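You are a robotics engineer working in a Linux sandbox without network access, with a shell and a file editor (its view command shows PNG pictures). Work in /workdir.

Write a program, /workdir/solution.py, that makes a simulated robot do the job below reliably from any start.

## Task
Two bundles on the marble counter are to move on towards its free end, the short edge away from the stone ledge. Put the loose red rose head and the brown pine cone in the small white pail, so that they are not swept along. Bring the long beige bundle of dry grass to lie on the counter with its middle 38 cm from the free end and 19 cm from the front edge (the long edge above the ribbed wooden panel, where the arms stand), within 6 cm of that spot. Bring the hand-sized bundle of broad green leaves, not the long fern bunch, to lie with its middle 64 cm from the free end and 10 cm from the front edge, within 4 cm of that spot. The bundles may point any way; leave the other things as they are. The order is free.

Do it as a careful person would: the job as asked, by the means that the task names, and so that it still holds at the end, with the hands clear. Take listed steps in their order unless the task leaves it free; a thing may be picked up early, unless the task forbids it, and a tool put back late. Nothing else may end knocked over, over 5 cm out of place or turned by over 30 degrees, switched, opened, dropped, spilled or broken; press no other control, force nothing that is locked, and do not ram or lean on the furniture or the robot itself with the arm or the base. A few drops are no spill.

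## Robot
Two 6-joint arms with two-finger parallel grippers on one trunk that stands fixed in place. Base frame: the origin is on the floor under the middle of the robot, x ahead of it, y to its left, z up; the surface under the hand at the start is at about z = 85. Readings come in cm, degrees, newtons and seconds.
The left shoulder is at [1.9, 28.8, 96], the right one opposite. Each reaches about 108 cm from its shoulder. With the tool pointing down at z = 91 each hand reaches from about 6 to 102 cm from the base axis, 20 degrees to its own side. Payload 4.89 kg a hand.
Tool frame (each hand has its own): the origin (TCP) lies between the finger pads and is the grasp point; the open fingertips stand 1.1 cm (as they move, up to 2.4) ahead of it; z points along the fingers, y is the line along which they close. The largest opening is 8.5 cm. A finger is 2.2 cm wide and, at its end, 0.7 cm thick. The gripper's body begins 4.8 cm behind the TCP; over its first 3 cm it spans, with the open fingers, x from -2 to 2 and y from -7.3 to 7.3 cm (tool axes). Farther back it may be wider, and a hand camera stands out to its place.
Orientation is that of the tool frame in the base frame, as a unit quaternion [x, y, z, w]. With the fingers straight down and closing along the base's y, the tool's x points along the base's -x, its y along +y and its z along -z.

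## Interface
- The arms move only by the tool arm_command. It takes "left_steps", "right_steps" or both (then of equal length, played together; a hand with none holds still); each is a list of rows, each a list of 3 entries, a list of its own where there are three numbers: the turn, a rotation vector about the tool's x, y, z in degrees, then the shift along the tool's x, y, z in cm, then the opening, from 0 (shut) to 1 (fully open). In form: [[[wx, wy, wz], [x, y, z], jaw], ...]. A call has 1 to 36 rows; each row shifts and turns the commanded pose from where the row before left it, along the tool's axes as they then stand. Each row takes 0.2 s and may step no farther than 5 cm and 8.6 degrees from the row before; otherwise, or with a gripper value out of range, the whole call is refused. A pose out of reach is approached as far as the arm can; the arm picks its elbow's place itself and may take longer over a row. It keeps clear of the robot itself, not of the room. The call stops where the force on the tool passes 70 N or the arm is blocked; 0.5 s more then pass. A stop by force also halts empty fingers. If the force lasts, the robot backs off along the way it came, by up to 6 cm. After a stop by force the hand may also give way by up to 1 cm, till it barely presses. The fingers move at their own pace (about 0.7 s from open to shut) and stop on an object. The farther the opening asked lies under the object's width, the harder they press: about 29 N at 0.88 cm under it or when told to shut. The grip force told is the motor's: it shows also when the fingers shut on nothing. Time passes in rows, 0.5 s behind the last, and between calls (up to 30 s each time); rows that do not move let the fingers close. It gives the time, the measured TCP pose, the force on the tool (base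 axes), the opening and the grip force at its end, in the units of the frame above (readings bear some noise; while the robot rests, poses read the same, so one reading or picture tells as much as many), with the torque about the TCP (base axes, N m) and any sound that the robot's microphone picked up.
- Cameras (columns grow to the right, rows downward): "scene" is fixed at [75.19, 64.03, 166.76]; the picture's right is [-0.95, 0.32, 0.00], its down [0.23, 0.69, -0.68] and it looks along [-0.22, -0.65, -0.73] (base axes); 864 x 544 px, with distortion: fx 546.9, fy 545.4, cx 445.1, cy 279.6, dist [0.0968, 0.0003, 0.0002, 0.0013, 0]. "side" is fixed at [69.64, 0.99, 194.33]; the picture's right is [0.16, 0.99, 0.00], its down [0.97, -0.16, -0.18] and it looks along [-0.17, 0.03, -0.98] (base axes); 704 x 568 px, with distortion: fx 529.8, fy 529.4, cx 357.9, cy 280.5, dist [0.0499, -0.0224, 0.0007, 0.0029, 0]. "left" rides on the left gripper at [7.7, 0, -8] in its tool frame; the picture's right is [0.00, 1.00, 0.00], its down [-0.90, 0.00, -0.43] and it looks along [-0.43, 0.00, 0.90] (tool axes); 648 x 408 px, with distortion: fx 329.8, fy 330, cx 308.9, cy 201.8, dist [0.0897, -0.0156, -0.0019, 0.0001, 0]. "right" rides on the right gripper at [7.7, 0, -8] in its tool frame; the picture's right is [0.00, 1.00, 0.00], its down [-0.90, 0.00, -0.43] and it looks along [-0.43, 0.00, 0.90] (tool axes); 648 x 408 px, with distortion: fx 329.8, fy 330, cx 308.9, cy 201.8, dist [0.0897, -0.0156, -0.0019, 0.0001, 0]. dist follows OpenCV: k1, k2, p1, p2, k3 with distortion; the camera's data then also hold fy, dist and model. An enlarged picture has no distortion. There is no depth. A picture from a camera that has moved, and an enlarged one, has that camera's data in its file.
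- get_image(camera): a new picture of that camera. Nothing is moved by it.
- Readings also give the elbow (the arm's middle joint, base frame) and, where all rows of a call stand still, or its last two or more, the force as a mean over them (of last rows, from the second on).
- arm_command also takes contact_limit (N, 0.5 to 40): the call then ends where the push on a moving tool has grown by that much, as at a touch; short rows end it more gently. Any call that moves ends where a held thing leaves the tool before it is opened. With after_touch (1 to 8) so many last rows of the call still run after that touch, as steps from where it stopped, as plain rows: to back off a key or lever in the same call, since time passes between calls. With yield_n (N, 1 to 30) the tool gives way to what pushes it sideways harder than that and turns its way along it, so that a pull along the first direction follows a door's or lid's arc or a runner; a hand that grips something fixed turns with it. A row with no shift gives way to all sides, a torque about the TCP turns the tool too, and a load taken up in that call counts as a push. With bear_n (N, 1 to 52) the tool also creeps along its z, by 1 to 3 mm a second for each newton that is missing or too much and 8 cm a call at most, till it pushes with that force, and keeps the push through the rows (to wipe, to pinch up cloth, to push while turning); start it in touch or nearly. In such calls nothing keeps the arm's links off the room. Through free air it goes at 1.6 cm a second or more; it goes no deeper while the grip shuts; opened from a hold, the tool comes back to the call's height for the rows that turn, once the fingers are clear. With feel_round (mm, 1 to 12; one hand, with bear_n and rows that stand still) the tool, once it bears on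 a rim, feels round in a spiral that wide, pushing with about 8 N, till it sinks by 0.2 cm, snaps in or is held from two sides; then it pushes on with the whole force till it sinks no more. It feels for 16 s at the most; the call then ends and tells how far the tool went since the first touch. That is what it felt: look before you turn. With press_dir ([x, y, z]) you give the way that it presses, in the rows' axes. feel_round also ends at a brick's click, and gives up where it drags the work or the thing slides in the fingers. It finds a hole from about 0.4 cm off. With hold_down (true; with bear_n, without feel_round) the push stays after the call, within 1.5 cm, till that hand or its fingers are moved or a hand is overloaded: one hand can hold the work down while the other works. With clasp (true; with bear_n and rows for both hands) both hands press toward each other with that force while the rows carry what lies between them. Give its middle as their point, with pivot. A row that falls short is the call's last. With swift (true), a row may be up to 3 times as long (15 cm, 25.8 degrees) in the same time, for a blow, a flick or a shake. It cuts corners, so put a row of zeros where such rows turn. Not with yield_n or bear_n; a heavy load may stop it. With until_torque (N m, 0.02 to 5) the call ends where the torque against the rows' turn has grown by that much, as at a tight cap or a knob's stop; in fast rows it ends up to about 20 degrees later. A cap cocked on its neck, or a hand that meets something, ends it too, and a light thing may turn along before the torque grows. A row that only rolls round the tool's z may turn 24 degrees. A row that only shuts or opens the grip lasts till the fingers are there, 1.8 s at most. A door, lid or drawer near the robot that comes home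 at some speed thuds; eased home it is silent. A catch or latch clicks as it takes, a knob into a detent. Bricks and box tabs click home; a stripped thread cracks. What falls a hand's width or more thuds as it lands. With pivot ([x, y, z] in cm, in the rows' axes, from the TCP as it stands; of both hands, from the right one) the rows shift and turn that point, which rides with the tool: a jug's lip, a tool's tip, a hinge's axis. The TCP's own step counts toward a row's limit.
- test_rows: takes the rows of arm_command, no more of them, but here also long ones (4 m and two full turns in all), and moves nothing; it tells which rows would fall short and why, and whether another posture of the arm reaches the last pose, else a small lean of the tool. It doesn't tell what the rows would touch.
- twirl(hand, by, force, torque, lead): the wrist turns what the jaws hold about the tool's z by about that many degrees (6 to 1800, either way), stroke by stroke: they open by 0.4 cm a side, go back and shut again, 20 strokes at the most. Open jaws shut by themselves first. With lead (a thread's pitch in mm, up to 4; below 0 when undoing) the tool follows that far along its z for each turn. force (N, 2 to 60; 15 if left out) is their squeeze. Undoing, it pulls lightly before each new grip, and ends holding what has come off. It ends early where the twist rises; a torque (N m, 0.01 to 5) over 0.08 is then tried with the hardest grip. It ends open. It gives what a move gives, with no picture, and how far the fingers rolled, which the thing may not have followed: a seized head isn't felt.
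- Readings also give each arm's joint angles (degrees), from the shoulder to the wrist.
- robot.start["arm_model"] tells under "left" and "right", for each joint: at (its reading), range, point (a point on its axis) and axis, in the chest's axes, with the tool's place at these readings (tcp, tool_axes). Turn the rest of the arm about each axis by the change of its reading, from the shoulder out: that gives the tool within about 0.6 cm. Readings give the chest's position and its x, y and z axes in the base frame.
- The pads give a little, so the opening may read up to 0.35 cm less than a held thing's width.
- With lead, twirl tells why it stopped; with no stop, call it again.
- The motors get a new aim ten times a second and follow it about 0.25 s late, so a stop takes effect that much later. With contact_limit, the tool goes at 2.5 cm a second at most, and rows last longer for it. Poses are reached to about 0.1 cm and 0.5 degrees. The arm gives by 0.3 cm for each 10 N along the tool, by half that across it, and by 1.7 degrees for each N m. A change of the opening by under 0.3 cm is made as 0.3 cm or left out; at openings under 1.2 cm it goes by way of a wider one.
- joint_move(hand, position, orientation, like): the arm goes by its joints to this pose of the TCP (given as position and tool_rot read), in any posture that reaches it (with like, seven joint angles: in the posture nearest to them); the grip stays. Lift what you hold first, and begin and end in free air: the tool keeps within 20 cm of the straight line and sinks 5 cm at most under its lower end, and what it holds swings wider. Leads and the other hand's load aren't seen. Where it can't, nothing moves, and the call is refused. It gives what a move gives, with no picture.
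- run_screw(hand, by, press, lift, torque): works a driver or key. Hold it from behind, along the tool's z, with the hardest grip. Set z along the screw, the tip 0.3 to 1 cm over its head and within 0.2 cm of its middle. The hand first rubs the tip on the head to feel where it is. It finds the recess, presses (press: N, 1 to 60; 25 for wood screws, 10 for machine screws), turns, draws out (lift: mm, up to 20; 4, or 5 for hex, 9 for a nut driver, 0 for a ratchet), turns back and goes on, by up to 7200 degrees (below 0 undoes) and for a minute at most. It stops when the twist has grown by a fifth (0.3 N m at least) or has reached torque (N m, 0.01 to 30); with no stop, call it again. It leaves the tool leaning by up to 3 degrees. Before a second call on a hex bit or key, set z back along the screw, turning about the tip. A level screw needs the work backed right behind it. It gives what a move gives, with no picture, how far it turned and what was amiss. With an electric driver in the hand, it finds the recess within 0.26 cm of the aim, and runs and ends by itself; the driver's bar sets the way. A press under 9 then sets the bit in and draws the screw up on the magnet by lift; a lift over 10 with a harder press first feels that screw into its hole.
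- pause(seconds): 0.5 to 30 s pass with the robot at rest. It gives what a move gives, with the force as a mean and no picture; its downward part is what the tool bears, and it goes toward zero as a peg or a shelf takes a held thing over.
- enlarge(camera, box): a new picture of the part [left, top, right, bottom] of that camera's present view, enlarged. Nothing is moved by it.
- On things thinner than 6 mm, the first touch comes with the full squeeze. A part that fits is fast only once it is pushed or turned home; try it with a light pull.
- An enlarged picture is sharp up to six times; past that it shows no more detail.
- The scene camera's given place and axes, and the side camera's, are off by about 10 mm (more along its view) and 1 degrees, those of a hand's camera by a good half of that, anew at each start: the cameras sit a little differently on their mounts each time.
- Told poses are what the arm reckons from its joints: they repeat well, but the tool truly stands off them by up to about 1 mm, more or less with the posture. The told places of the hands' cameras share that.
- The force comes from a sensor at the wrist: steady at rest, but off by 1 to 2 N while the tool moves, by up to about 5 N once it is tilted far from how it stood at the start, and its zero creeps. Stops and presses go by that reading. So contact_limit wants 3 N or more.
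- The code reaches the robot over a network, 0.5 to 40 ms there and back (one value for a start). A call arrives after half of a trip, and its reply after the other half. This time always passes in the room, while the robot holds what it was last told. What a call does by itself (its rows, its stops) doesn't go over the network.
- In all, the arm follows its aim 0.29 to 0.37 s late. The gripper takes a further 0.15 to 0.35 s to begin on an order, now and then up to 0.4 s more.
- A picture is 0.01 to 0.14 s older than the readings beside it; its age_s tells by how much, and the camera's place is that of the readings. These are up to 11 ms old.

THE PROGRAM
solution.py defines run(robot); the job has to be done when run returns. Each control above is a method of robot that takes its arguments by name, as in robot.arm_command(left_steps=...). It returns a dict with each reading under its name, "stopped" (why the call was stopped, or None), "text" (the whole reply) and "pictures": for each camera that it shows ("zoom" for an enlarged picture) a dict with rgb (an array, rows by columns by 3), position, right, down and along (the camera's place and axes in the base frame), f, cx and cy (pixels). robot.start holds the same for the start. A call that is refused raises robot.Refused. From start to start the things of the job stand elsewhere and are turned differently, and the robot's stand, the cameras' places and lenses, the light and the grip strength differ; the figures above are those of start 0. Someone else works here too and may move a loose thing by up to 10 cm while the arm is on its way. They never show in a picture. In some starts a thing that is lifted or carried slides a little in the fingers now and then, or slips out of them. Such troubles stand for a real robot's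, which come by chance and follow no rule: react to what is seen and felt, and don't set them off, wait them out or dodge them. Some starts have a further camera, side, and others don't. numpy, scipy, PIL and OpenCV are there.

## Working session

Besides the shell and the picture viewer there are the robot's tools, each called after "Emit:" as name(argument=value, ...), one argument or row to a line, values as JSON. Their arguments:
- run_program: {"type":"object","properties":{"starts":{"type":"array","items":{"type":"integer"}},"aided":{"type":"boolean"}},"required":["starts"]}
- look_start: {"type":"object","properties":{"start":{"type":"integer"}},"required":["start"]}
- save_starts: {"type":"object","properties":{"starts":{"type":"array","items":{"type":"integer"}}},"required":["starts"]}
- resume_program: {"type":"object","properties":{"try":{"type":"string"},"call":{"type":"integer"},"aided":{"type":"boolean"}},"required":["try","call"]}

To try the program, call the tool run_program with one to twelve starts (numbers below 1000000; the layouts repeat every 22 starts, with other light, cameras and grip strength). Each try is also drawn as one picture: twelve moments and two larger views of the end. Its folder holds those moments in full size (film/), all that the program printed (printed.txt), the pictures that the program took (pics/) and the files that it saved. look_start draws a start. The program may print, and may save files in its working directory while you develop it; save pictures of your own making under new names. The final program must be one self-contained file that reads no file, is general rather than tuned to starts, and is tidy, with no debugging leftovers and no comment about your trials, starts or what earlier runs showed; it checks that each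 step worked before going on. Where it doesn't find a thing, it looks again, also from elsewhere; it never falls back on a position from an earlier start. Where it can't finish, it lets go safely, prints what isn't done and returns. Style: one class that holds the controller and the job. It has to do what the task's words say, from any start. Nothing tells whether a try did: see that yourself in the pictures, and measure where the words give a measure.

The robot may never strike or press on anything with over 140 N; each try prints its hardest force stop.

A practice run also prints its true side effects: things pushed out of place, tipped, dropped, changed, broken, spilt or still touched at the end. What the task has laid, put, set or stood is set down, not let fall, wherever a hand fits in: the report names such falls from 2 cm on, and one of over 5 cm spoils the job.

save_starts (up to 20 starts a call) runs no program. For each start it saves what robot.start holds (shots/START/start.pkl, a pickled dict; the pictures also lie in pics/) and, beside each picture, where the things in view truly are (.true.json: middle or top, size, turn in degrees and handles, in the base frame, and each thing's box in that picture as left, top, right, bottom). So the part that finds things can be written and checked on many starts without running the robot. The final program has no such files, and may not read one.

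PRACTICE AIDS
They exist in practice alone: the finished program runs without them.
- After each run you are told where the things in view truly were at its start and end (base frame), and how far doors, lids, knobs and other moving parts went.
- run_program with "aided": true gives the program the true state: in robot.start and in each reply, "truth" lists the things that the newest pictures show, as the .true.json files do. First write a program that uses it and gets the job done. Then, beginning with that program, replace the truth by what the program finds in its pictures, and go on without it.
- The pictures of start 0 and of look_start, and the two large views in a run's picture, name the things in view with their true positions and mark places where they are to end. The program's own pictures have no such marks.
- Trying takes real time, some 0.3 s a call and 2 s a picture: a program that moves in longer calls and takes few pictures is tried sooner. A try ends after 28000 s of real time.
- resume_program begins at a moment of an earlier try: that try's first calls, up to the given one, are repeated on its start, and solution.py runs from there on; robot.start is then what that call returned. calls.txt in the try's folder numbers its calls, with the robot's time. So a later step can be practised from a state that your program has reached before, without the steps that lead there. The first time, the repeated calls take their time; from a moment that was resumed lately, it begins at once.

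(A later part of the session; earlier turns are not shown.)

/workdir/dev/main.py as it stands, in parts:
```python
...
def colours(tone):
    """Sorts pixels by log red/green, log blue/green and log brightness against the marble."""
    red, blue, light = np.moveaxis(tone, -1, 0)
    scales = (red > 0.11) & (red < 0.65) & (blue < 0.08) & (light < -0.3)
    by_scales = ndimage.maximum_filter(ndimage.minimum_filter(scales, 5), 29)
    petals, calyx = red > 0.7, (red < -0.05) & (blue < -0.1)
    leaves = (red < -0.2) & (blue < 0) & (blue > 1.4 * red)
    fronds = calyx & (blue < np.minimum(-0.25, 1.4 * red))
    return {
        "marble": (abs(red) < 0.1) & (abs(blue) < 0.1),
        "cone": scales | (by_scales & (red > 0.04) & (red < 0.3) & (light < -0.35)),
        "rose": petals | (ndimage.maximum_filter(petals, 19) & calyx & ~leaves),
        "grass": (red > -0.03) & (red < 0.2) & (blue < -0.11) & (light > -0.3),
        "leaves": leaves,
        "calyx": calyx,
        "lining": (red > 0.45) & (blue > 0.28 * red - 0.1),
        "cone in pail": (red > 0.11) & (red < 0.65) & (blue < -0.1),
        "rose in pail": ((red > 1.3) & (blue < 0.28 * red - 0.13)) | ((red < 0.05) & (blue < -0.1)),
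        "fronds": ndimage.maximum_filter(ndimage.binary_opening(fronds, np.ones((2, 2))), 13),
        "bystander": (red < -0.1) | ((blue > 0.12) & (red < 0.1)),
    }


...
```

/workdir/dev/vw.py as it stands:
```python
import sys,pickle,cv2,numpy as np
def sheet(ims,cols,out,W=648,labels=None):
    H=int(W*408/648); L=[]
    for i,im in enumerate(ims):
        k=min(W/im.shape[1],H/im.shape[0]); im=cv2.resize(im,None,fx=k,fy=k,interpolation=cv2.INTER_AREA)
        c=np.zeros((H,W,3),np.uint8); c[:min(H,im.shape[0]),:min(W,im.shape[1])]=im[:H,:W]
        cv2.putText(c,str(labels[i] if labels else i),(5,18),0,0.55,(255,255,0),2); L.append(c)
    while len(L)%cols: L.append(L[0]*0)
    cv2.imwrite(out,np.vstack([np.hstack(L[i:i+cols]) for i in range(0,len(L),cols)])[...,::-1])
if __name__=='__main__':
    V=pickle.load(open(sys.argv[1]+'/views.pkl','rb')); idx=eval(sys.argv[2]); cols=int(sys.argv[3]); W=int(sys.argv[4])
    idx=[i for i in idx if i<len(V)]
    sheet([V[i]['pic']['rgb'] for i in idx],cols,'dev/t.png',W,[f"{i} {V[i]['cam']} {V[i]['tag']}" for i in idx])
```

View /workdir/dev/t.png

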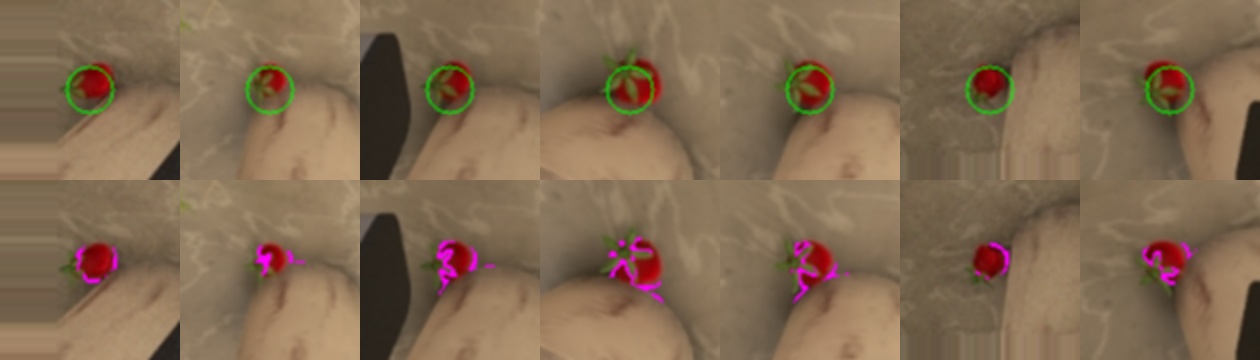

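```bash
cd /workdir && python3 - <<'EOF'
s=open('dev/main.py').read()
s=s.replace("    scales = (red > 0.11) & (red < 0.65) & (blue < 0.08) & (light < -0.3)\n",
"    scales = (red > 0.11) & (red < 0.65) & (blue < 0.08) & (light < -0.3) & ~ndimage.maximum_filter(red > 1.1, 7)\n")
open('dev/main.py','w').write(s)
EOF
awk 'length>120' dev/main.py; time python3 dev/c15.py; cat dev/c12.py | head -40
```

```text
rose 124 err [0.22 0.36 1.05] area [ 7.81  9.47 13.25]
 missed []
 false [] of 19
cone 52 err [0.15 0.33 0.48] area [17.12 19.84 22.31]
 missed []
 false [] of 91
import sys; sys.path.insert(0,'dev')
from rp import *
from multiprocessing import Pool
def areas(s,view):
    if not s.find_pail([view]): return None
    mouth=s.silhouette(view,ring(s.pail,PAIL_MOUTH-0.4,s.pail[2])); red,blue,light=np.moveaxis(view.tone,-1,0)
    G=(red<0.05)&(blue<-0.1); ch=s.chart(2.5); ch=ch[np.linalg.norm(ch[...,:2]-s.pail[:2],axis=-1)<16][None]
    def A(m,r=99):
        c=ch[np.linalg.norm(ch[...,:2]-s.pail[:2],axis=-1)<r][None]
        return s.sample(view,ndimage.binary_opening(m&mouth&view.free,iterations=2),c).sum()*CELL**2
    R=lambda k,r0=1.3:(red>r0)&(blue<0.28*red-k)
    return [A(R(0.13)|G),A(R(0.13)|G,7),A(R(0.13)|G,6),A(R(0.2)|G),A(R(0.2)|G,7),A(R(0.25)|G,7),A(R(0.13,1.5)|G,7),A(view.colours['cone in pail']),A(view.colours['cone in pail'],7)]
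def one(run):
    out=[]
    if os.path.exists(f'runs/{run}/views.pkl') and os.path.exists(f'runs/{run}/cal.pkl'):
        V,s,look=load(f'runs/{run}/views.pkl'); s.mount,s.edges=pickle.load(open(f'runs/{run}/cal.pkl','rb'))
        C=[(i,w) for i,w in enumerate(V) if w['tag'].endswith('in_pail')]
        for i,w in C:
            T=w['truth']; a=areas(s,look(w))
            if a is None: continue
            inside=lambda n: bool(np.linalg.norm(np.subtract(T[n]['centre'][:2],s.pail[:2]))<6) if n in T else None
            out.append((run,i,inside('rose head'),inside('pine cone'),*a))
    else:
        V,s,look,views=loadpics(run); s.find_pail(views); P=s.pail.copy()
        for i,w in enumerate(V):
            s.state={**s.robot.start,**w['read']}; p=s.pose(w['cam'])
            if np.linalg.norm(p[:2]-P[:2])<7 and 110.8<p[2]<114:
                a=areas(s,look(w))
                if a: out.append((run,i,None,None,*a))
    return out
if __name__=='__main__':
    runs=[os.path.basename(r) for r in sorted(glob.glob('runs/01[5-8]_*')+glob.glob('runs/02[2-68]_*')+glob.glob('runs/03[0-3]_*'))]
    with Pool() as P: R=sum(P.map(one,runs,1),[])
    pickle.dump(R,open('dev/pailviews.pkl','wb'))
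    A=np.array([r[4:] for r in R]); print(len(R)); B=[0,0.05,0.3,0.6,1,1.5,1.8,2.5,4,99]; print(B)
    for nm,sel in (('rose in',[r[2] is True for r in R]),('rose out',[r[2] is False for r in R]),('unknown',[r[2] is None for r in R])):
        print(nm,sum(sel)); 
        for k in range(7): print('  ',k,np.histogram(A[sel][:,k],B)[0])
    for nm,sel in (('cone in',[r[3] is True for r in R]),('cone out',[r[3] is False for r in R]),('?',[r[3] is None for r in R])):
        for k in (7,8): print(nm,np.histogram(A[sel][:,k],[0,0.05,1,2,2.7,3.6,5,99])[0])
real	1m44.159s
user	3m13.741s
sys	0m9.435s
```

```bash
cd /workdir && cp dev/main.py solution.py && cp dev/main.py dev/main_v040.py && grep -n -i -E "truth|pickle|HOOK|open\(|imwrite|start [0-9]|debug|TODO" solution.py; awk 'length>120' solution.py; python3 - <<'EOF'
import ast,re
s=open('/workdir/solution.py').read(); t=ast.parse(s)
for n in ast.walk(t):
    if isinstance(n,ast.FunctionDef) and len(re.findall(r'\b'+n.name+r'\b',s))<2: print('unused',n.name)
for n in t.body:
    if isinstance(n,ast.Assign):
        for x in ast.walk(n.targets[0]):
            if isinstance(x,ast.Name) and len(re.findall(r'\b'+x.id+r'\b',s))<2: print('unused',x.id)
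EOF
python3 -m pyflakes solution.py 2>/dev/null
```

```text
unused run
unused __init__
```

Emit:
run_program(
  starts=[166,167,168,169,170,171,172,173,174,175,176],
)

```text
start 166: the program ran to its end; ended at 260 s after 182 calls; force stops 0; side effects: none; picture: runs/037_start166/film.png
truly, at the start (base frame, cm): rose head middle [33.7, 13.9, 86.7], turned 155.0 degrees; dye pail middle [75.6, -16.3, 92.5], turned -158.0 degrees; pine cone middle [76.7, 10.7, 87.8], turned 147.0 degrees; dry grass bundle middle [57.0, 3.0, 87.7], turned 0.0 degrees; marble counter top [44.0, 10.0, 85.0], turned -90.0 degrees; bundle of washed leaves middle [40.4, -22.7, 86.7], turned 0.0 degrees; blue tape dispenser roll middle [75.6, 35.5, 92.1], turned to -0.0 degrees (shut 0.0, open 360.0); fern bunch middle [47.0, -43.2, 89.4], turned -90.0 degrees
truly, at the end (base frame, cm): rose head middle [76.4, -13.5, 86.9], turned 141.0 degrees; dye pail middle [75.7, -16.4, 92.5], turned -158.0 degrees; pine cone middle [72.4, -16.1, 88.2], turned -175.0 degrees; dry grass bundle middle [48.1, 22.5, 87.7], turned 15.0 degrees; marble counter top [44.0, 10.0, 85.0], turned -90.0 degrees; bundle of washed leaves middle [40.2, -3.0, 86.7], turned 2.0 degrees; fern bunch middle [47.0, -43.2, 89.4], turned -90.0 degrees; rose petal middle [31.5, -46.3, 85.1], turned 110.0 degrees; rose petal middle [57.2, 60.2, 85.2], turned -100.0 degrees
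truly, parts that move: blue tape dispenser roll turns from 0 (shut) to 360 (open) degrees: -0 at the start, -0 to -0 on the way, -0 at the end; blue small tape dispenser roll turns from 0 (shut) to 360 (open) degrees: -0 at the start, -0 to -0 on the way, -0 at the end
Done.

start 167: the program ran to its end; ended at 335 s after 227 calls; force stops 0; side effects: none; picture: runs/037_start167/film.png
truly, at the start (base frame, cm): rose head middle [38.3, -8.9, 86.7], turned 126.0 degrees; dye pail middle [89.5, -24.9, 92.5], turned -72.0 degrees; pine cone middle [89.8, -7.9, 87.8], turned 16.0 degrees; dry grass bundle middle [62.0, 3.0, 87.7], turned 0.0 degrees; marble counter top [49.0, 10.0, 85.0], turned -90.0 degrees; bundle of washed leaves middle [45.4, -22.7, 86.7], turned 0.0 degrees
truly, at the end (base frame, cm): rose head middle [90.4, -22.0, 87.1], turned 75.0 degrees; dye pail middle [89.5, -24.9, 92.5], turned -72.0 degrees; pine cone middle [88.4, -26.6, 86.8], turned 178.0 degrees; dry grass bundle middle [53.3, 22.4, 87.7], turned 16.0 degrees; marble counter top [49.0, 10.0, 85.0], turned -90.0 degrees; bundle of washed leaves middle [45.5, -3.5, 86.7], turned 1.0 degrees; fern bunch middle [52.0, -43.2, 89.4], turned -90.0 degrees; rose petal middle [36.5, -46.3, 85.1], turned 110.0 degrees; rose petal middle [62.2, 60.2, 85.2], turned -100.0 degrees
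truly, parts that move: blue tape dispenser roll turns from 0 (shut) to 360 (open) degrees: -0 at the start, -0 to -0 on the way, -0 at the end; blue small tape dispenser roll turns from 0 (shut) to 360 (open) degrees: -0 at the start, -0 to -0 on the way, -0 at the end
stow cone: it slipped in the fingers
Done.

start 168: the program ran to its end; ended at 304 s after 216 calls; force stops 0; side effects: none; picture: runs/037_start168/film.png
truly, at the start (base frame, cm): rose head middle [45.6, 4.7, 86.7], turned -35.0 degrees; dye pail middle [82.5, -14.8, 92.5], turned -88.0 degrees; pine cone middle [86.5, 2.1, 87.8], turned 148.0 degrees; dry grass bundle middle [62.0, 3.0, 87.7], turned 0.0 degrees; marble counter top [49.0, 10.0, 85.0], turned -90.0 degrees; bundle of washed leaves middle [45.4, -22.7, 86.7], turned 0.0 degrees
truly, at the end (base frame, cm): rose head middle [85.6, -14.4, 86.6], turned 171.0 degrees; dye pail middle [82.6, -14.7, 92.5], turned -88.0 degrees; pine cone middle [81.0, -14.6, 88.2], turned 174.0 degrees; dry grass bundle middle [53.0, 22.4, 87.7], turned 16.0 degrees; marble counter top [49.0, 10.0, 85.0], turned -90.0 degrees; bundle of washed leaves middle [45.3, -3.6, 86.7], turned 3.0 degrees; fern bunch middle [52.0, -43.2, 89.4], turned -90.0 degrees; rose petal middle [36.6, -46.3, 85.1], turned 110.0 degrees; rose petal middle [62.2, 60.3, 85.2], turned -100.0 degrees
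truly, parts that move: blue tape dispenser roll turns from 0 (shut) to 360 (open) degrees: -0 at the start, -0 to -0 on the way, -0 at the end; blue small tape dispenser roll turns from 0 (shut) to 360 (open) degrees: -0 at the start, -0 to -0 on the way, -0 at the end
stow cone: it has moved
Done.

start 169: the program ran to its end; ended at 323 s after 219 calls; force stops 0; side effects: none; picture: runs/037_start169/film.png
truly, at the start (base frame, cm): rose head middle [39.3, 9.1, 86.7], turned 31.0 degrees; dye pail middle [86.3, -14.9, 92.5], turned 24.0 degrees; pine cone middle [86.0, 9.4, 87.8], turned 158.0 degrees; dry grass bundle middle [62.0, 3.0, 87.7], turned 0.0 degrees; marble counter top [49.0, 10.0, 85.0], turned -90.0 degrees; bundle of washed leaves middle [45.4, -22.7, 86.7], turned 0.0 degrees
truly, at the end (base frame, cm): rose head middle [87.1, -13.9, 87.1], turned 50.0 degrees; dye pail middle [86.5, -15.0, 92.5], turned 24.0 degrees; pine cone middle [83.9, -16.0, 88.2], turned 47.0 degrees; dry grass bundle middle [53.2, 22.2, 87.7], turned 16.0 degrees; marble counter top [49.0, 10.0, 85.0], turned -90.0 degrees; bundle of washed leaves middle [45.2, -3.3, 86.7], turned 5.0 degrees; fern bunch middle [52.0, -43.2, 89.4], turned -90.0 degrees; rose petal middle [36.6, -46.3, 85.1], turned 110.0 degrees; rose petal middle [62.2, 60.3, 85.2], turned -100.0 degrees
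truly, parts that move: blue tape dispenser roll turns from 0 (shut) to 360 (open) degrees: -0 at the start, -0 to -0 on the way, -0 at the end; blue small tape dispenser roll turns from 0 (shut) to 360 (open) degrees: -0 at the start, -0 to -0 on the way, -0 at the end
stow cone: it has moved
Done.

start 170: the program ran to its end; ended at 293 s after 211 calls; force stops 0; side effects: none; picture: runs/037_start170/film.png
truly, at the start (base frame, cm): rose head middle [46.6, 8.6, 86.7], turned 95.0 degrees; dye pail middle [98.4, -22.4, 92.5], turned -89.0 degrees; pine cone middle [79.5, -18.6, 87.8], turned -94.0 degrees; dry grass bundle middle [62.0, -2.0, 87.7], turned 0.0 degrees; marble counter top [49.0, 5.0, 85.0], turned -90.0 degrees; bundle of washed leaves middle [46.9, -26.9, 86.7], turned -172.0 degrees; fern bunch middle [52.0, -48.2, 89.4], turned -90.0 degrees
truly, at the end (base frame, cm): rose head middle [96.7, -25.4, 87.1], turned 63.0 degrees; dye pail middle [98.5, -22.4, 92.5], turned -89.0 degrees; pine cone middle [101.0, -22.3, 88.2], turned -33.0 degrees; dry grass bundle middle [53.4, 17.3, 87.7], turned 15.0 degrees; marble counter top [49.0, 5.0, 85.0], turned -90.0 degrees; bundle of washed leaves middle [44.7, -8.3, 86.7], turned -172.0 degrees; fern bunch middle [52.0, -48.2, 89.4], turned -90.0 degrees; rose petal middle [36.5, -51.3, 85.1], turned 110.0 degrees; rose petal middle [62.2, 55.2, 85.2], turned -100.0 degrees
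truly, parts that move: blue tape dispenser roll turns from 0 (shut) to 360 (open) degrees: -0 at the start, -0 to -0 on the way, -0 at the end; blue small tape dispenser roll turns from 0 (shut) to 360 (open) degrees: -0 at the start, -0 to -0 on the way, -0 at the end
slide_leaves: the fingers met nothing
Done.

start 171: the program ran to its end; ended at 320 s after 226 calls; force stops 0; side effects: none; picture: runs/037_start171/film.png
truly, at the start (base frame, cm): rose head middle [53.1, 1.0, 86.7], turned 141.0 degrees; dye pail middle [90.9, -24.0, 92.5], turned -57.0 degrees; pine cone middle [81.7, 5.4, 87.8], turned -89.0 degrees; dry grass bundle middle [67.0, 3.0, 87.7], turned 0.0 degrees; marble counter top [54.0, 10.0, 85.0], turned -90.0 degrees; bundle of washed leaves middle [50.4, -22.7, 86.7], turned 0.0 degrees
truly, at the end (base frame, cm): rose head middle [93.0, -23.3, 86.9], turned 67.0 degrees; dye pail middle [91.1, -24.0, 92.5], turned -57.0 degrees; pine cone middle [89.0, -26.2, 88.2], turned -33.0 degrees; dry grass bundle middle [58.1, 22.5, 87.7], turned 16.0 degrees; marble counter top [54.0, 10.0, 85.0], turned -90.0 degrees; bundle of washed leaves middle [50.3, -3.2, 86.7], turned 1.0 degrees; rose petal middle [41.6, -46.3, 85.1], turned 110.0 degrees; fern bunch middle [57.0, -43.2, 89.4], turned -90.0 degrees
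truly, parts that move: blue tape dispenser roll turns from 0 (shut) to 360 (open) degrees: -0 at the start, -0 to -0 on the way, -0 at the end; blue small tape dispenser roll turns from 0 (shut) to 360 (open) degrees: -0 at the start, -0 to -0 on the way, -0 at the end
stow cone: it slipped in the fingers
Done.

start 172: the program ran to its end; ended at 266 s after 183 calls; force stops 0; side effects: none; picture: runs/037_start172/film.png
truly, at the start (base frame, cm): rose head middle [41.6, 4.0, 86.7], turned 179.0 degrees; dye pail middle [96.9, 2.7, 92.5], turned -13.0 degrees; pine cone middle [76.8, 15.8, 87.8], turned -174.0 degrees; dry grass bundle middle [62.0, 8.0, 87.7], turned 0.0 degrees; marble counter top [49.0, 15.0, 85.0], turned -90.0 degrees; bundle of washed leaves middle [44.0, -14.6, 86.7], turned 176.0 degrees; fern bunch middle [52.0, -38.2, 89.4], turned -90.0 degrees; posy in blue paper middle [94.4, -45.3, 95.8], turned -90.0 degrees; rose petal middle [36.6, -41.3, 85.1], turned 110.0 degrees
truly, at the end (base frame, cm): rose head middle [97.4, 3.6, 87.2], turned -13.0 degrees; dye pail middle [96.8, 2.7, 92.5], turned -13.0 degrees; pine cone middle [97.6, -0.5, 88.2], turned 176.0 degrees; dry grass bundle middle [53.3, 27.6, 87.7], turned 16.0 degrees; marble counter top [49.0, 15.0, 85.0], turned -90.0 degrees; bundle of washed leaves middle [45.0, 1.9, 86.7], turned 177.0 degrees; fern bunch middle [52.0, -38.2, 89.4], turned -90.0 degrees; rose petal middle [36.6, -41.3, 85.1], turned 110.0 degrees
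truly, parts that move: blue tape dispenser roll turns from 0 (shut) to 360 (open) degrees: -0 at the start, -0 to -0 on the way, -0 at the end; blue small tape dispenser roll turns from 0 (shut) to 360 (open) degrees: -0 at the start, -0 to -0 on the way, -0 at the end
Done.

start 173: the program ran to its end; ended at 256 s after 183 calls; force stops 0; side effects: none; picture: runs/037_start173/film.png
truly, at the start (base frame, cm): rose head middle [54.1, 6.1, 86.7], turned 163.0 degrees; dye pail middle [87.9, -21.5, 92.5], turned -4.0 degrees; pine cone middle [80.1, -6.8, 87.8], turned -92.0 degrees; dry grass bundle middle [67.0, 3.0, 87.7], turned 0.0 degrees; marble counter top [54.0, 10.0, 85.0], turned -90.0 degrees; bundle of washed leaves middle [54.5, -20.9, 86.7], turned 88.0 degrees
truly, at the end (base frame, cm): rose head middle [90.6, -21.3, 87.1], turned 98.0 degrees; dye pail middle [87.9, -21.5, 92.5], turned -4.0 degrees; pine cone middle [86.7, -21.9, 88.2], turned -83.0 degrees; dry grass bundle middle [58.3, 22.4, 87.7], turned 16.0 degrees; marble counter top [54.0, 10.0, 85.0], turned -90.0 degrees; bundle of washed leaves middle [50.1, -2.6, 86.7], turned 86.0 degrees; rose petal middle [41.6, -46.3, 85.1], turned 110.0 degrees; fern bunch middle [57.0, -43.2, 89.4], turned -90.0 degrees
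truly, parts that move: blue tape dispenser roll turns from 0 (shut) to 360 (open) degrees: -0 at the start, -0 to -0 on the way, -0 at the end; blue small tape dispenser roll turns from 0 (shut) to 360 (open) degrees: -0 at the start, -0 to -0 on the way, -0 at the end
Done.

start 174: the program ran to its end; ended at 259 s after 184 calls; force stops 0; side effects: none; picture: runs/037_start174/film.png
truly, at the start (base frame, cm): rose head middle [37.8, 3.4, 86.7], turned -153.0 degrees; dye pail middle [86.2, -3.0, 92.5], turned 179.0 degrees; pine cone middle [77.4, -28.1, 87.8], turned -11.0 degrees; dry grass bundle middle [62.0, -2.0, 87.7], turned 0.0 degrees; marble counter top [49.0, 5.0, 85.0], turned -90.0 degrees; bundle of washed leaves middle [45.4, -27.7, 86.7], turned 0.0 degrees
truly, at the end (base frame, cm): rose head middle [89.8, -4.4, 87.3], turned -13.0 degrees; dye pail middle [86.4, -3.0, 92.5], turned 179.0 degrees; pine cone middle [85.3, -1.5, 86.8], turned -100.0 degrees; dry grass bundle middle [53.3, 17.1, 87.7], turned 16.0 degrees; marble counter top [49.0, 5.0, 85.0], turned -90.0 degrees; bundle of washed leaves middle [45.1, -8.6, 86.7], turned 3.0 degrees; fern bunch middle [52.0, -48.2, 89.4], turned -90.0 degrees; rose petal middle [36.6, -51.3, 85.1], turned 110.0 degrees; rose petal middle [62.2, 55.3, 85.2], turned -100.0 degrees
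truly, parts that move: blue tape dispenser roll turns from 0 (shut) to 360 (open) degrees: -0 at the start, -0 to -0 on the way, -0 at the end; blue small tape dispenser roll turns from 0 (shut) to 360 (open) degrees: -0 at the start, -0 to -0 on the way, -0 at the end
Done.

start 175: the program ran to its end; ended at 257 s after 182 calls; force stops 0; side effects: none; picture: runs/037_start175/film.png
truly, at the start (base frame, cm): rose head middle [52.0, 0.4, 86.7], turned -3.0 degrees; dye pail middle [90.3, -0.7, 92.5], turned 8.0 degrees; pine cone middle [73.2, -21.2, 87.8], turned 119.0 degrees; dry grass bundle middle [62.0, 3.0, 87.7], turned 0.0 degrees; marble counter top [49.0, 10.0, 85.0], turned -90.0 degrees; bundle of washed leaves middle [45.4, -22.7, 86.7], turned 0.0 degrees; fern bunch middle [52.0, -43.2, 89.4], turned -90.0 degrees
truly, at the end (base frame, cm): rose head middle [87.9, -3.2, 87.1], turned 75.0 degrees; dye pail middle [90.3, -0.8, 92.5], turned 8.0 degrees; pine cone middle [91.0, 1.9, 86.8], turned -104.0 degrees; dry grass bundle middle [53.4, 22.4, 87.7], turned 16.0 degrees; marble counter top [49.0, 10.0, 85.0], turned -90.0 degrees; bundle of washed leaves middle [45.4, -3.2, 86.7], turned -1.0 degrees; fern bunch middle [52.0, -43.2, 89.4], turned -90.0 degrees; rose petal middle [36.5, -46.3, 85.1], turned 110.0 degrees; rose petal middle [62.2, 60.2, 85.2], turned -100.0 degrees
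truly, parts that move: blue tape dispenser roll turns from 0 (shut) to 360 (open) degrees: -0 at the start, -0 to -0 on the way, -0 at the end; blue small tape dispenser roll turns from 0 (shut) to 360 (open) degrees: -0 at the start, -0 to -0 on the way, -0 at the end
Done.

start 176: the program ran to its end; ended at 259 s after 182 calls; force stops 0; side effects: none; picture: runs/037_start176/film.png
truly, at the start (base frame, cm): rose head middle [39.9, -5.7, 86.7], turned 116.0 degrees; dye pail middle [81.3, -0.6, 92.5], turned 65.0 degrees; pine cone middle [74.0, -16.8, 87.8], turned 121.0 degrees; dry grass bundle middle [62.0, 3.0, 87.7], turned 0.0 degrees; marble counter top [49.0, 10.0, 85.0], turned -90.0 degrees; bundle of washed leaves middle [45.4, -22.7, 86.7], turned 0.0 degrees; fern bunch middle [52.0, -43.2, 89.4], turned -90.0 degrees; rose petal middle [36.5, -46.3, 85.1], turned 110.0 degrees
truly, at the end (base frame, cm): rose head middle [83.8, -1.8, 87.0], turned 5.0 degrees; dye pail middle [81.5, -0.6, 92.5], turned 65.0 degrees; pine cone middle [79.5, 0.3, 86.8], turned -122.0 degrees; dry grass bundle middle [53.3, 22.1, 87.7], turned 16.0 degrees; marble counter top [49.0, 10.0, 85.0], turned -90.0 degrees; bundle of washed leaves middle [45.5, -4.0, 86.7], turned 4.0 degrees; fern bunch middle [52.0, -43.2, 89.4], turned -90.0 degrees; rose petal middle [36.5, -46.3, 85.1], turned 110.0 degrees; rose petal middle [62.2, 60.2, 85.2], turned -100.0 degrees
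truly, parts that move: blue tape dispenser roll turns from 0 (shut) to 360 (open) degrees: -0 at the start, -0 to -0 on the way, -0 at the end; blue small tape dispenser roll turns from 0 (shut) to 360 (open) degrees: -0 at the start, -0 to -0 on the way, -0 at the end
Done.
```

View /workdir/runs/037_start170/film.png

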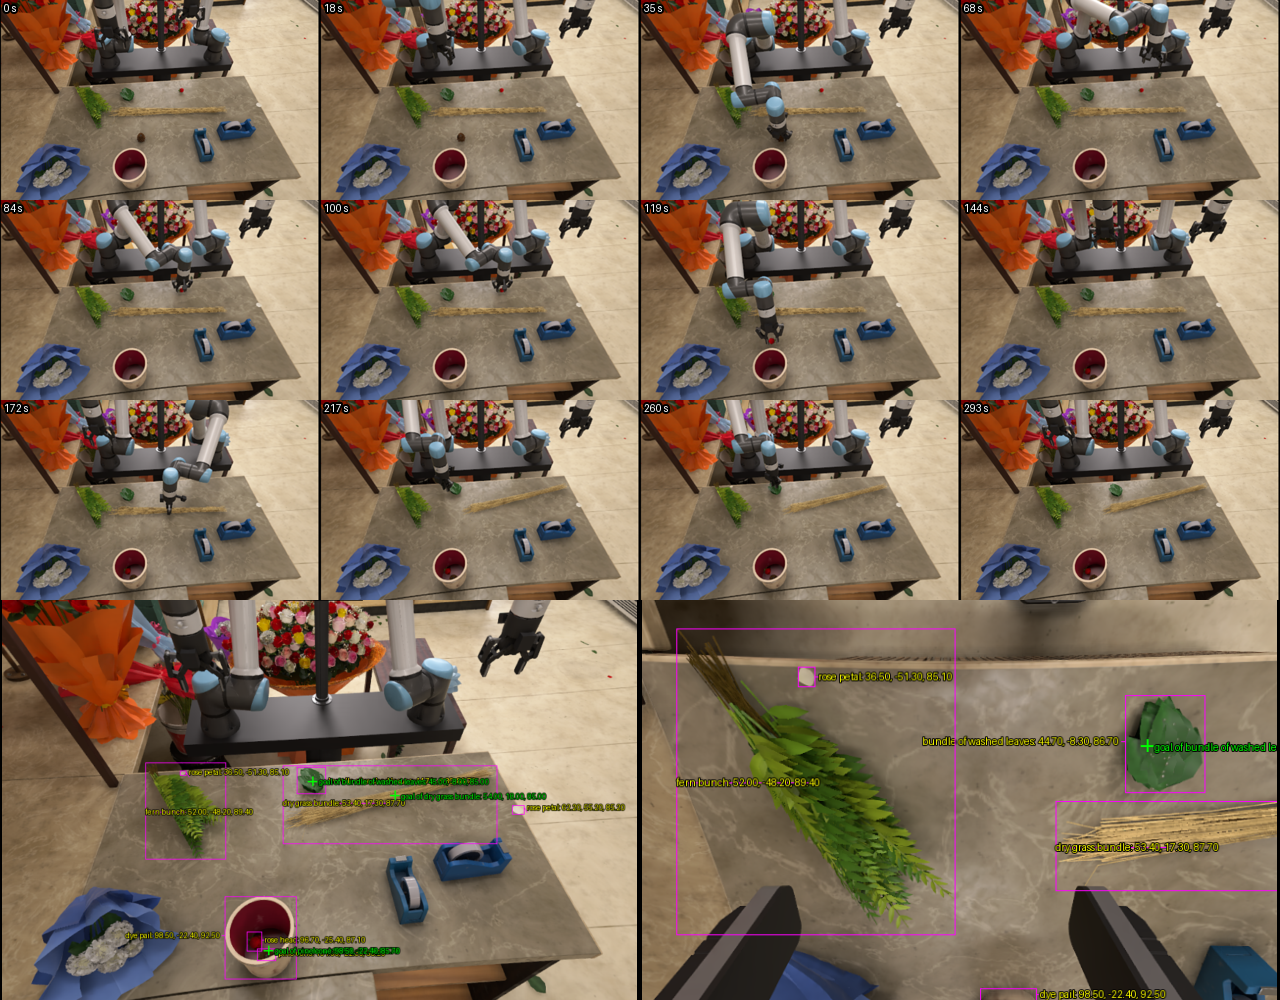

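Emit:
run_program(
  starts=[177,178,179,180,181,182,183,184,185,186,187],
)

```text
start 177: the program ran to its end; ended at 268 s after 183 calls; force stops 0; side effects: none; picture: runs/038_start177/film.png
truly, at the start (base frame, cm): rose head middle [37.0, -1.4, 86.7], turned 4.0 degrees; dye pail middle [93.5, -16.1, 92.5], turned 168.0 degrees; pine cone middle [85.8, 9.1, 87.8], turned 121.0 degrees; dry grass bundle middle [62.0, 3.0, 87.7], turned 0.0 degrees; marble counter top [49.0, 10.0, 85.0], turned -90.0 degrees; bundle of washed leaves middle [45.4, -22.7, 86.7], turned 0.0 degrees
truly, at the end (base frame, cm): rose head middle [92.3, -19.2, 87.2], turned -151.0 degrees; dye pail middle [93.5, -16.1, 92.5], turned 168.0 degrees; pine cone middle [92.9, -14.3, 86.8], turned -88.0 degrees; dry grass bundle middle [53.1, 22.1, 87.7], turned 16.0 degrees; marble counter top [49.0, 10.0, 85.0], turned -90.0 degrees; bundle of washed leaves middle [45.3, -3.6, 86.7], turned 2.0 degrees; fern bunch middle [52.0, -43.2, 89.4], turned -90.0 degrees; rose petal middle [36.6, -46.3, 85.1], turned 110.0 degrees; rose petal middle [62.2, 60.3, 85.2], turned -100.0 degrees
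truly, parts that move: blue tape dispenser roll turns from 0 (shut) to 360 (open) degrees: -0 at the start, -0 to -0 on the way, -0 at the end; blue small tape dispenser roll turns from 0 (shut) to 360 (open) degrees: -0 at the start, -0 to -0 on the way, -0 at the end
Done.

start 178: the program ran to its end; ended at 288 s after 191 calls; force stops 0; side effects: none; picture: runs/038_start178/film.png
truly, at the start (base frame, cm): rose head middle [40.0, 19.4, 86.7], turned 170.0 degrees; dye pail middle [87.7, -5.7, 92.5], turned -143.0 degrees; pine cone middle [83.2, 9.4, 87.8], turned 66.0 degrees; dry grass bundle middle [62.0, 8.0, 87.7], turned 0.0 degrees; marble counter top [49.0, 15.0, 85.0], turned -90.0 degrees; bundle of washed leaves middle [45.4, -17.7, 86.7], turned 0.0 degrees; fern bunch middle [52.0, -38.2, 89.4], turned -90.0 degrees; posy in blue paper middle [94.4, -45.3, 95.8], turned -90.0 degrees; rose petal middle [36.6, -41.3, 85.1], turned 110.0 degrees
truly, at the end (base frame, cm): rose head middle [84.0, -5.8, 86.6], turned 168.0 degrees; dye pail middle [87.7, -5.7, 92.5], turned -143.0 degrees; pine cone middle [88.2, -3.1, 86.8], turned -123.0 degrees; dry grass bundle middle [53.2, 27.3, 87.7], turned 14.0 degrees; marble counter top [49.0, 15.0, 85.0], turned -90.0 degrees; bundle of washed leaves middle [45.3, 1.3, 86.7], turned 5.0 degrees; fern bunch middle [52.0, -38.2, 89.4], turned -90.0 degrees; rose petal middle [36.6, -41.3, 85.1], turned 110.0 degrees
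truly, parts that move: blue tape dispenser roll turns from 0 (shut) to 360 (open) degrees: -0 at the start, -0 to -0 on the way, -0 at the end; blue small tape dispenser roll turns from 0 (shut) to 360 (open) degrees: -0 at the start, -0 to -0 on the way, -0 at the end
Done.

start 179: the program ran to its end; ended at 256 s after 183 calls; force stops 0; side effects: none; picture: runs/038_start179/film.png
truly, at the start (base frame, cm): rose head middle [42.0, 12.1, 86.7], turned 41.0 degrees; dye pail middle [81.4, 2.6, 92.5], turned -2.0 degrees; pine cone middle [89.0, -24.6, 87.8], turned -65.0 degrees; dry grass bundle middle [62.0, 3.0, 87.7], turned 0.0 degrees; marble counter top [49.0, 10.0, 85.0], turned -90.0 degrees; bundle of washed leaves middle [45.4, -22.7, 86.7], turned 0.0 degrees
truly, at the end (base frame, cm): rose head middle [83.7, 4.5, 86.9], turned 123.0 degrees; dye pail middle [81.7, 2.6, 92.5], turned -1.0 degrees; pine cone middle [80.3, 1.1, 86.8], turned 79.0 degrees; dry grass bundle middle [53.2, 22.5, 87.7], turned 16.0 degrees; marble counter top [49.0, 10.0, 85.0], turned -90.0 degrees; bundle of washed leaves middle [45.1, -3.5, 86.7], turned -3.0 degrees; fern bunch middle [52.0, -43.2, 89.4], turned -90.0 degrees; rose petal middle [36.5, -46.3, 85.1], turned 110.0 degrees; rose petal middle [62.2, 60.2, 85.2], turned -100.0 degrees
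truly, parts that move: blue tape dispenser roll turns from 0 (shut) to 360 (open) degrees: -0 at the start, -0 to -0 on the way, -0 at the end; blue small tape dispenser roll turns from 0 (shut) to 360 (open) degrees: -0 at the start, -0 to -0 on the way, -0 at the end
Done.

start 180: the program ran to its end; ended at 303 s after 212 calls; force stops 0; side effects: none; picture: runs/038_start180/film.png
truly, at the start (base frame, cm): rose head middle [45.1, 8.3, 86.7], turned -100.0 degrees; dye pail middle [81.4, -10.8, 92.5], turned 5.0 degrees; pine cone middle [77.1, 6.1, 87.8], turned 155.0 degrees; dry grass bundle middle [57.0, 3.0, 87.7], turned 0.0 degrees; marble counter top [44.0, 10.0, 85.0], turned -90.0 degrees; bundle of washed leaves middle [42.9, -20.7, 86.7], turned 97.0 degrees; fern bunch middle [47.0, -43.2, 89.4], turned -90.0 degrees
truly, at the end (base frame, cm): rose head middle [81.5, -10.9, 92.7], turned -86.0 degrees; dye pail middle [81.4, -10.8, 92.5], turned 5.0 degrees; pine cone middle [81.6, -10.9, 88.2], turned 152.0 degrees; dry grass bundle middle [48.3, 22.3, 87.7], turned 16.0 degrees; marble counter top [44.0, 10.0, 85.0], turned -90.0 degrees; bundle of washed leaves middle [39.8, -3.3, 86.7], turned 96.0 degrees; fern bunch middle [47.0, -43.2, 89.4], turned -90.0 degrees; rose petal middle [31.5, -46.3, 85.1], turned 110.0 degrees; rose petal middle [57.2, 60.2, 85.2], turned -100.0 degrees
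truly, parts that move: blue tape dispenser roll turns from 0 (shut) to 360 (open) degrees: -0 at the start, -0 to -0 on the way, -0 at the end; blue small tape dispenser roll turns from 0 (shut) to 360 (open) degrees: -0 at the start, -0 to -0 on the way, -0 at the end
slide_leaves: the fingers met nothing
Done.

start 181: the program ran to its end; ended at 258 s after 187 calls; force stops 0; side effects: none; picture: runs/038_start181/film.png
truly, at the start (base frame, cm): rose head middle [33.8, 2.8, 86.7], turned -142.0 degrees; dye pail middle [84.8, -18.3, 92.5], turned -145.0 degrees; pine cone middle [77.3, 5.5, 87.8], turned -98.0 degrees; dry grass bundle middle [57.0, 3.0, 87.7], turned 0.0 degrees; marble counter top [44.0, 10.0, 85.0], turned -90.0 degrees; bundle of washed leaves middle [39.1, -20.4, 86.7], turned 94.0 degrees; fern bunch middle [47.0, -43.2, 89.4], turned -90.0 degrees
truly, at the end (base frame, cm): rose head middle [84.7, -15.3, 87.1], turned -163.0 degrees; dye pail middle [84.8, -18.3, 92.5], turned -145.0 degrees; pine cone middle [84.4, -19.4, 88.2], turned -87.0 degrees; dry grass bundle middle [48.3, 22.3, 87.7], turned 16.0 degrees; marble counter top [44.0, 10.0, 85.0], turned -90.0 degrees; bundle of washed leaves middle [39.9, -2.9, 86.7], turned 94.0 degrees; fern bunch middle [47.0, -43.2, 89.4], turned -90.0 degrees; rose petal middle [31.5, -46.3, 85.1], turned 110.0 degrees; rose petal middle [57.2, 60.2, 85.2], turned -100.0 degrees
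truly, parts that move: blue tape dispenser roll turns from 0 (shut) to 360 (open) degrees: -0 at the start, -0 to -0 on the way, -0 at the end; blue small tape dispenser roll turns from 0 (shut) to 360 (open) degrees: -0 at the start, -0 to -0 on the way, -0 at the end
Done.

start 182: the program ran to its end; ended at 315 s after 221 calls; force stops 0; side effects: none; picture: runs/038_start182/film.png
truly, at the start (base frame, cm): rose head middle [37.3, 17.7, 86.7], turned -174.0 degrees; dye pail middle [92.6, -9.3, 92.5], turned -111.0 degrees; pine cone middle [73.4, 16.3, 87.8], turned 65.0 degrees; dry grass bundle middle [62.0, 8.0, 87.7], turned 0.0 degrees; marble counter top [49.0, 15.0, 85.0], turned -90.0 degrees; bundle of washed leaves middle [45.4, -17.7, 86.7], turned 0.0 degrees; fern bunch middle [52.0, -38.2, 89.4], turned -90.0 degrees; posy in blue paper middle [94.4, -45.3, 95.8], turned -90.0 degrees; rose petal middle [36.6, -41.3, 85.1], turned 110.0 degrees
truly, at the end (base frame, cm): rose head middle [92.6, -5.8, 87.0], turned 167.0 degrees; dye pail middle [92.5, -9.4, 92.5], turned -111.0 degrees; pine cone middle [92.0, -9.9, 86.8], turned 51.0 degrees; dry grass bundle middle [53.3, 27.3, 87.7], turned 15.0 degrees; marble counter top [49.0, 15.0, 85.0], turned -90.0 degrees; bundle of washed leaves middle [45.2, 1.6, 86.7], turned 4.0 degrees; fern bunch middle [52.0, -38.2, 89.4], turned -90.0 degrees; rose petal middle [36.6, -41.3, 85.1], turned 110.0 degrees
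truly, parts that move: blue tape dispenser roll turns from 0 (shut) to 360 (open) degrees: -0 at the start, -0 to -0 on the way, -0 at the end; blue small tape dispenser roll turns from 0 (shut) to 360 (open) degrees: -0 at the start, -0 to -0 on the way, -0 at the end
slide_leaves: it has moved
Done.

start 183: the program ran to its end; ended at 257 s after 182 calls; force stops 0; side effects: none; picture: runs/038_start183/film.png
truly, at the start (base frame, cm): rose head middle [48.7, 4.1, 86.7], turned -108.0 degrees; dye pail middle [85.6, -21.4, 92.5], turned 86.0 degrees; pine cone middle [79.8, -7.3, 87.8], turned -103.0 degrees; dry grass bundle middle [67.5, 8.5, 87.7], turned 178.0 degrees; marble counter top [54.0, 5.0, 85.0], turned -90.0 degrees; bundle of washed leaves middle [52.1, -25.9, 86.7], turned -170.0 degrees
truly, at the end (base frame, cm): rose head middle [82.2, -21.5, 86.9], turned -93.0 degrees; dye pail middle [85.6, -21.3, 92.5], turned 86.0 degrees; pine cone middle [86.2, -24.2, 88.2], turned -110.0 degrees; dry grass bundle middle [59.8, 18.7, 87.7], turned -170.0 degrees; marble counter top [54.0, 5.0, 85.0], turned -90.0 degrees; bundle of washed leaves middle [49.8, -8.5, 86.7], turned -170.0 degrees; rose petal middle [41.5, -51.3, 85.1], turned 110.0 degrees; fern bunch middle [57.0, -48.2, 89.4], turned -90.0 degrees
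truly, parts that move: blue tape dispenser roll turns from 0 (shut) to 360 (open) degrees: -0 at the start, -0 to -0 on the way, -0 at the end; blue small tape dispenser roll turns from 0 (shut) to 360 (open) degrees: -0 at the start, -0 to -0 on the way, -0 at the end
Done.

start 184: the program ran to its end; ended at 259 s after 183 calls; force stops 0; side effects: none; picture: runs/038_start184/film.png
truly, at the start (base frame, cm): rose head middle [48.3, 2.7, 86.7], turned 125.0 degrees; dye pail middle [80.6, 4.6, 92.5], turned -37.0 degrees; pine cone middle [80.1, -12.1, 87.8], turned -80.0 degrees; dry grass bundle middle [62.0, 3.0, 87.7], turned 0.0 degrees; marble counter top [49.0, 10.0, 85.0], turned -90.0 degrees; bundle of washed leaves middle [45.4, -22.7, 86.7], turned 0.0 degrees
truly, at the end (base frame, cm): rose head middle [82.2, 6.8, 87.0], turned 95.0 degrees; dye pail middle [80.8, 4.6, 92.5], turned -37.0 degrees; pine cone middle [79.3, 3.9, 88.2], turned -53.0 degrees; dry grass bundle middle [53.5, 22.3, 87.7], turned 16.0 degrees; marble counter top [49.0, 10.0, 85.0], turned -90.0 degrees; bundle of washed leaves middle [45.6, -3.4, 86.7], turned 1.0 degrees; fern bunch middle [52.0, -43.2, 89.4], turned -90.0 degrees; rose petal middle [36.6, -46.3, 85.1], turned 110.0 degrees; rose petal middle [62.2, 60.3, 85.2], turned -100.0 degrees
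truly, parts that move: blue tape dispenser roll turns from 0 (shut) to 360 (open) degrees: -0 at the start, -0 to -0 on the way, -0 at the end; blue small tape dispenser roll turns from 0 (shut) to 360 (open) degrees: -0 at the start, -0 to -0 on the way, -0 at the end
Done.

start 185: the program ran to its end; ended at 311 s after 212 calls; force stops 0; side effects: none; picture: runs/038_start185/film.png
truly, at the start (base frame, cm): rose head middle [44.3, -5.5, 86.7], turned 40.0 degrees; dye pail middle [79.6, -3.6, 92.5], turned -10.0 degrees; pine cone middle [71.7, 9.3, 87.8], turned -16.0 degrees; dry grass bundle middle [57.0, 8.0, 87.7], turned 0.0 degrees; marble counter top [44.0, 15.0, 85.0], turned -90.0 degrees; bundle of washed leaves middle [41.6, -16.4, 86.7], turned -171.0 degrees; fern bunch middle [47.0, -38.2, 89.4], turned -90.0 degrees
truly, at the end (base frame, cm): rose head middle [75.8, -2.4, 87.2], turned 152.0 degrees; dye pail middle [79.7, -3.6, 92.5], turned -10.0 degrees; pine cone middle [80.3, -3.0, 88.2], turned 47.0 degrees; dry grass bundle middle [48.1, 27.3, 87.7], turned 14.0 degrees; marble counter top [44.0, 15.0, 85.0], turned -90.0 degrees; bundle of washed leaves middle [39.8, 1.8, 86.7], turned -170.0 degrees; fern bunch middle [47.0, -38.2, 89.4], turned -90.0 degrees; rose petal middle [31.5, -41.3, 85.1], turned 110.0 degrees
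truly, parts that move: blue tape dispenser roll turns from 0 (shut) to 360 (open) degrees: -0 at the start, -0 to -0 on the way, -0 at the end; blue small tape dispenser roll turns from 0 (shut) to 360 (open) degrees: -0 at the start, -0 to -0 on the way, -0 at the end
stow cone: it has moved
Done.

start 186: the program ran to its end; ended at 268 s after 182 calls; force stops 0; side effects: none; picture: runs/038_start186/film.png
truly, at the start (base frame, cm): rose head middle [35.9, 6.9, 86.7], turned 89.0 degrees; dye pail middle [94.1, -8.3, 92.5], turned -164.0 degrees; pine cone middle [70.3, -4.3, 87.8], turned -47.0 degrees; dry grass bundle middle [57.0, 3.0, 87.7], turned 0.0 degrees; marble counter top [44.0, 10.0, 85.0], turned -90.0 degrees; bundle of washed leaves middle [40.4, -22.7, 86.7], turned 0.0 degrees; fern bunch middle [47.0, -43.2, 89.4], turned -90.0 degrees
truly, at the end (base frame, cm): rose head middle [91.8, -6.6, 87.1], turned 112.0 degrees; dye pail middle [94.1, -8.2, 92.5], turned -164.0 degrees; pine cone middle [95.6, -8.5, 88.2], turned 80.0 degrees; dry grass bundle middle [48.2, 22.2, 87.7], turned 14.0 degrees; marble counter top [44.0, 10.0, 85.0], turned -90.0 degrees; bundle of washed leaves middle [40.3, -4.1, 86.7], turned 4.0 degrees; fern bunch middle [47.0, -43.2, 89.4], turned -90.0 degrees; rose petal middle [31.5, -46.3, 85.1], turned 110.0 degrees; rose petal middle [57.2, 60.2, 85.2], turned -100.0 degrees
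truly, parts that move: blue tape dispenser roll turns from 0 (shut) to 360 (open) degrees: -0 at the start, -0 to -0 on the way, -0 at the end; blue small tape dispenser roll turns from 0 (shut) to 360 (open) degrees: -0 at the start, -0 to -0 on the way, -0 at the end
Done.

start 187: the program ran to its end; ended at 250 s after 183 calls; force stops 0; side effects: none; picture: runs/038_start187/film.png
truly, at the start (base frame, cm): rose head middle [54.6, -15.3, 86.7], turned 158.0 degrees; dye pail middle [87.7, -25.7, 92.5], turned 90.0 degrees; pine cone middle [82.1, -7.5, 87.8], turned 144.0 degrees; dry grass bundle middle [67.0, -2.0, 87.7], turned 0.0 degrees; marble counter top [54.0, 5.0, 85.0], turned -90.0 degrees; bundle of washed leaves middle [50.4, -27.7, 86.7], turned 0.0 degrees; fern bunch middle [57.0, -48.2, 89.4], turned -90.0 degrees
truly, at the end (base frame, cm): rose head middle [89.0, -22.6, 86.9], turned -61.0 degrees; dye pail middle [87.7, -25.7, 92.5], turned 90.0 degrees; pine cone middle [88.2, -27.1, 88.2], turned 134.0 degrees; dry grass bundle middle [58.3, 17.3, 87.7], turned 15.0 degrees; marble counter top [54.0, 5.0, 85.0], turned -90.0 degrees; bundle of washed leaves middle [50.3, -8.0, 86.7], turned 0.0 degrees; fern bunch middle [57.0, -48.2, 89.4], turned -90.0 degrees; rose petal middle [41.5, -51.3, 85.1], turned 110.0 degrees
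truly, parts that move: blue tape dispenser roll turns from 0 (shut) to 360 (open) degrees: -0 at the start, -0 to -0 on the way, -0 at the end; blue small tape dispenser roll turns from 0 (shut) to 360 (open) degrees: -0 at the start, -0 to -0 on the way, -0 at the end
Done.
```

```bash
cd /workdir && ls runs/038_start180 runs/038_start180/pics | head -120 | tr '\n' ' '; echo; cat dev/pv.py; grep -n "" runs/038_start180/calls.txt | sed -n 150,185p | cut -c1-200
```

```text
runs/038_start180: calls.txt film film.png pics printed.txt solution.py  runs/038_start180/pics: 000_left.json 000_left.png 000_right.json 000_right.png 000_scene.json 000_scene.png 000_side.json 000_side.png 002_left.json 002_left.png 003_right.json 003_right.png 005_left.json 005_left.png 006_right.json 006_right.png 009_left.json 009_left.png 010_right.json 010_right.png 012_left.json 012_left.png 013_right.json 013_right.png 016_left.json 016_left.png 017_right.json 017_right.png 021_right.json 021_right.png 024_right.json 024_right.png 028_right.json 028_right.png 031_right.json 031_right.png 044_right.json 044_right.png 052_right.json 052_right.png 054_right.json 054_right.png 056_right.json 056_right.png 060_right.json 060_right.png 063_right.json 063_right.png 109_right.json 109_right.png 117_right.json 117_right.png 120_left.json 120_left.png 121_right.json 121_right.png 123_left.json 123_left.png 124_right.json 124_right.png 127_left.json 127_left.png 128_right.json 128_right.png 130_left.json 130_left.png 131_right.json 131_right.png 133_left.json 133_left.png 134_right.json 134_right.png 139_left.json 139_left.png 162_left.json 162_left.png 163_right.json 163_right.png 166_left.json 166_left.png 167_right.json 167_right.png 169_left.json 169_left.png 170_right.json 170_right.png 172_left.json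 172_left.png 173_right.json 173_right.png 175_left.json 175_left.png 176_right.json 176_right.png 180_right.json 180_right.png 182_right.json 182_right.png 185_right.json 185_right.png 194_left.json 194_left.png 195_right.json 195_right.png 197_left.json 197_left.png 198_right.json 198_right.png 201_left.json 201_left.png 202_right.json 
import sys,json,glob; sys.path.insert(0,'dev')
from vw import sheet
from rp import *
run=sys.argv[1]; ims=[];lab=[]
s=Florist(Fake(pickle.load(open('shots/0/start.pkl','rb'))))
for n in sys.argv[4].split(','):
    f=glob.glob(f'runs/{run}/pics/{int(n):03d}_*.png')[0]; d=json.load(open(f[:-4]+'.json')); cam=f[:-4].split('_')[-1]
    R=np.array([d['right'],d['down'],d['along']]).T@CAM
    s.state={cam+'_position':np.array(d['position'])-R@[7.7,0,-8],cam+'_tool_rot':Rotation.from_matrix(R).as_quat()}
    p=s.pose(cam); print(n,cam,p.round(1),'low',backed(p,-7).round(1))
    ims.append(np.array(Image.open(f).convert('RGB'))); lab.append(f'{n} {cam}')
sheet(ims,int(sys.argv[2]),'dev/t.png',int(sys.argv[3]),lab)
150:150 209.7 s arm_command
151:151 211.2 s arm_command
152:152 211.2 s get_image
153:153 212.3 s arm_command
154:154 212.3 s get_image
155:155 214.9 s arm_command
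156:156 216.1 s arm_command
157:157 216.1 s get_image
158:158 219.6 s arm_command
159:159 225.7 s arm_command
160:160 226.9 s arm_command
161:161 228.3 s arm_command
162:162 230.4 s arm_command
163:163 232.0 s arm_command
164:164 233.7 s arm_command
165:165 233.7 s get_image
166:166 233.8 s get_image
167:167 236.2 s arm_command
168:168 236.2 s get_image
169:169 236.2 s get_image
170:170 239.8 s arm_command
171:171 239.8 s get_image
172:172 239.9 s get_image
173:173 242.6 s arm_command
174:174 242.6 s get_image
175:175 242.7 s get_image
176:176 245.2 s arm_command
177:177 245.2 s get_image
178:178 245.2 s get_image
179:179 249.0 s arm_command
180:180 250.4 s arm_command
181:181 250.4 s get_image
182:182 251.6 s arm_command
183:183 251.6 s get_image
184:184 254.2 s arm_command
185:185 255.4 s arm_command
```

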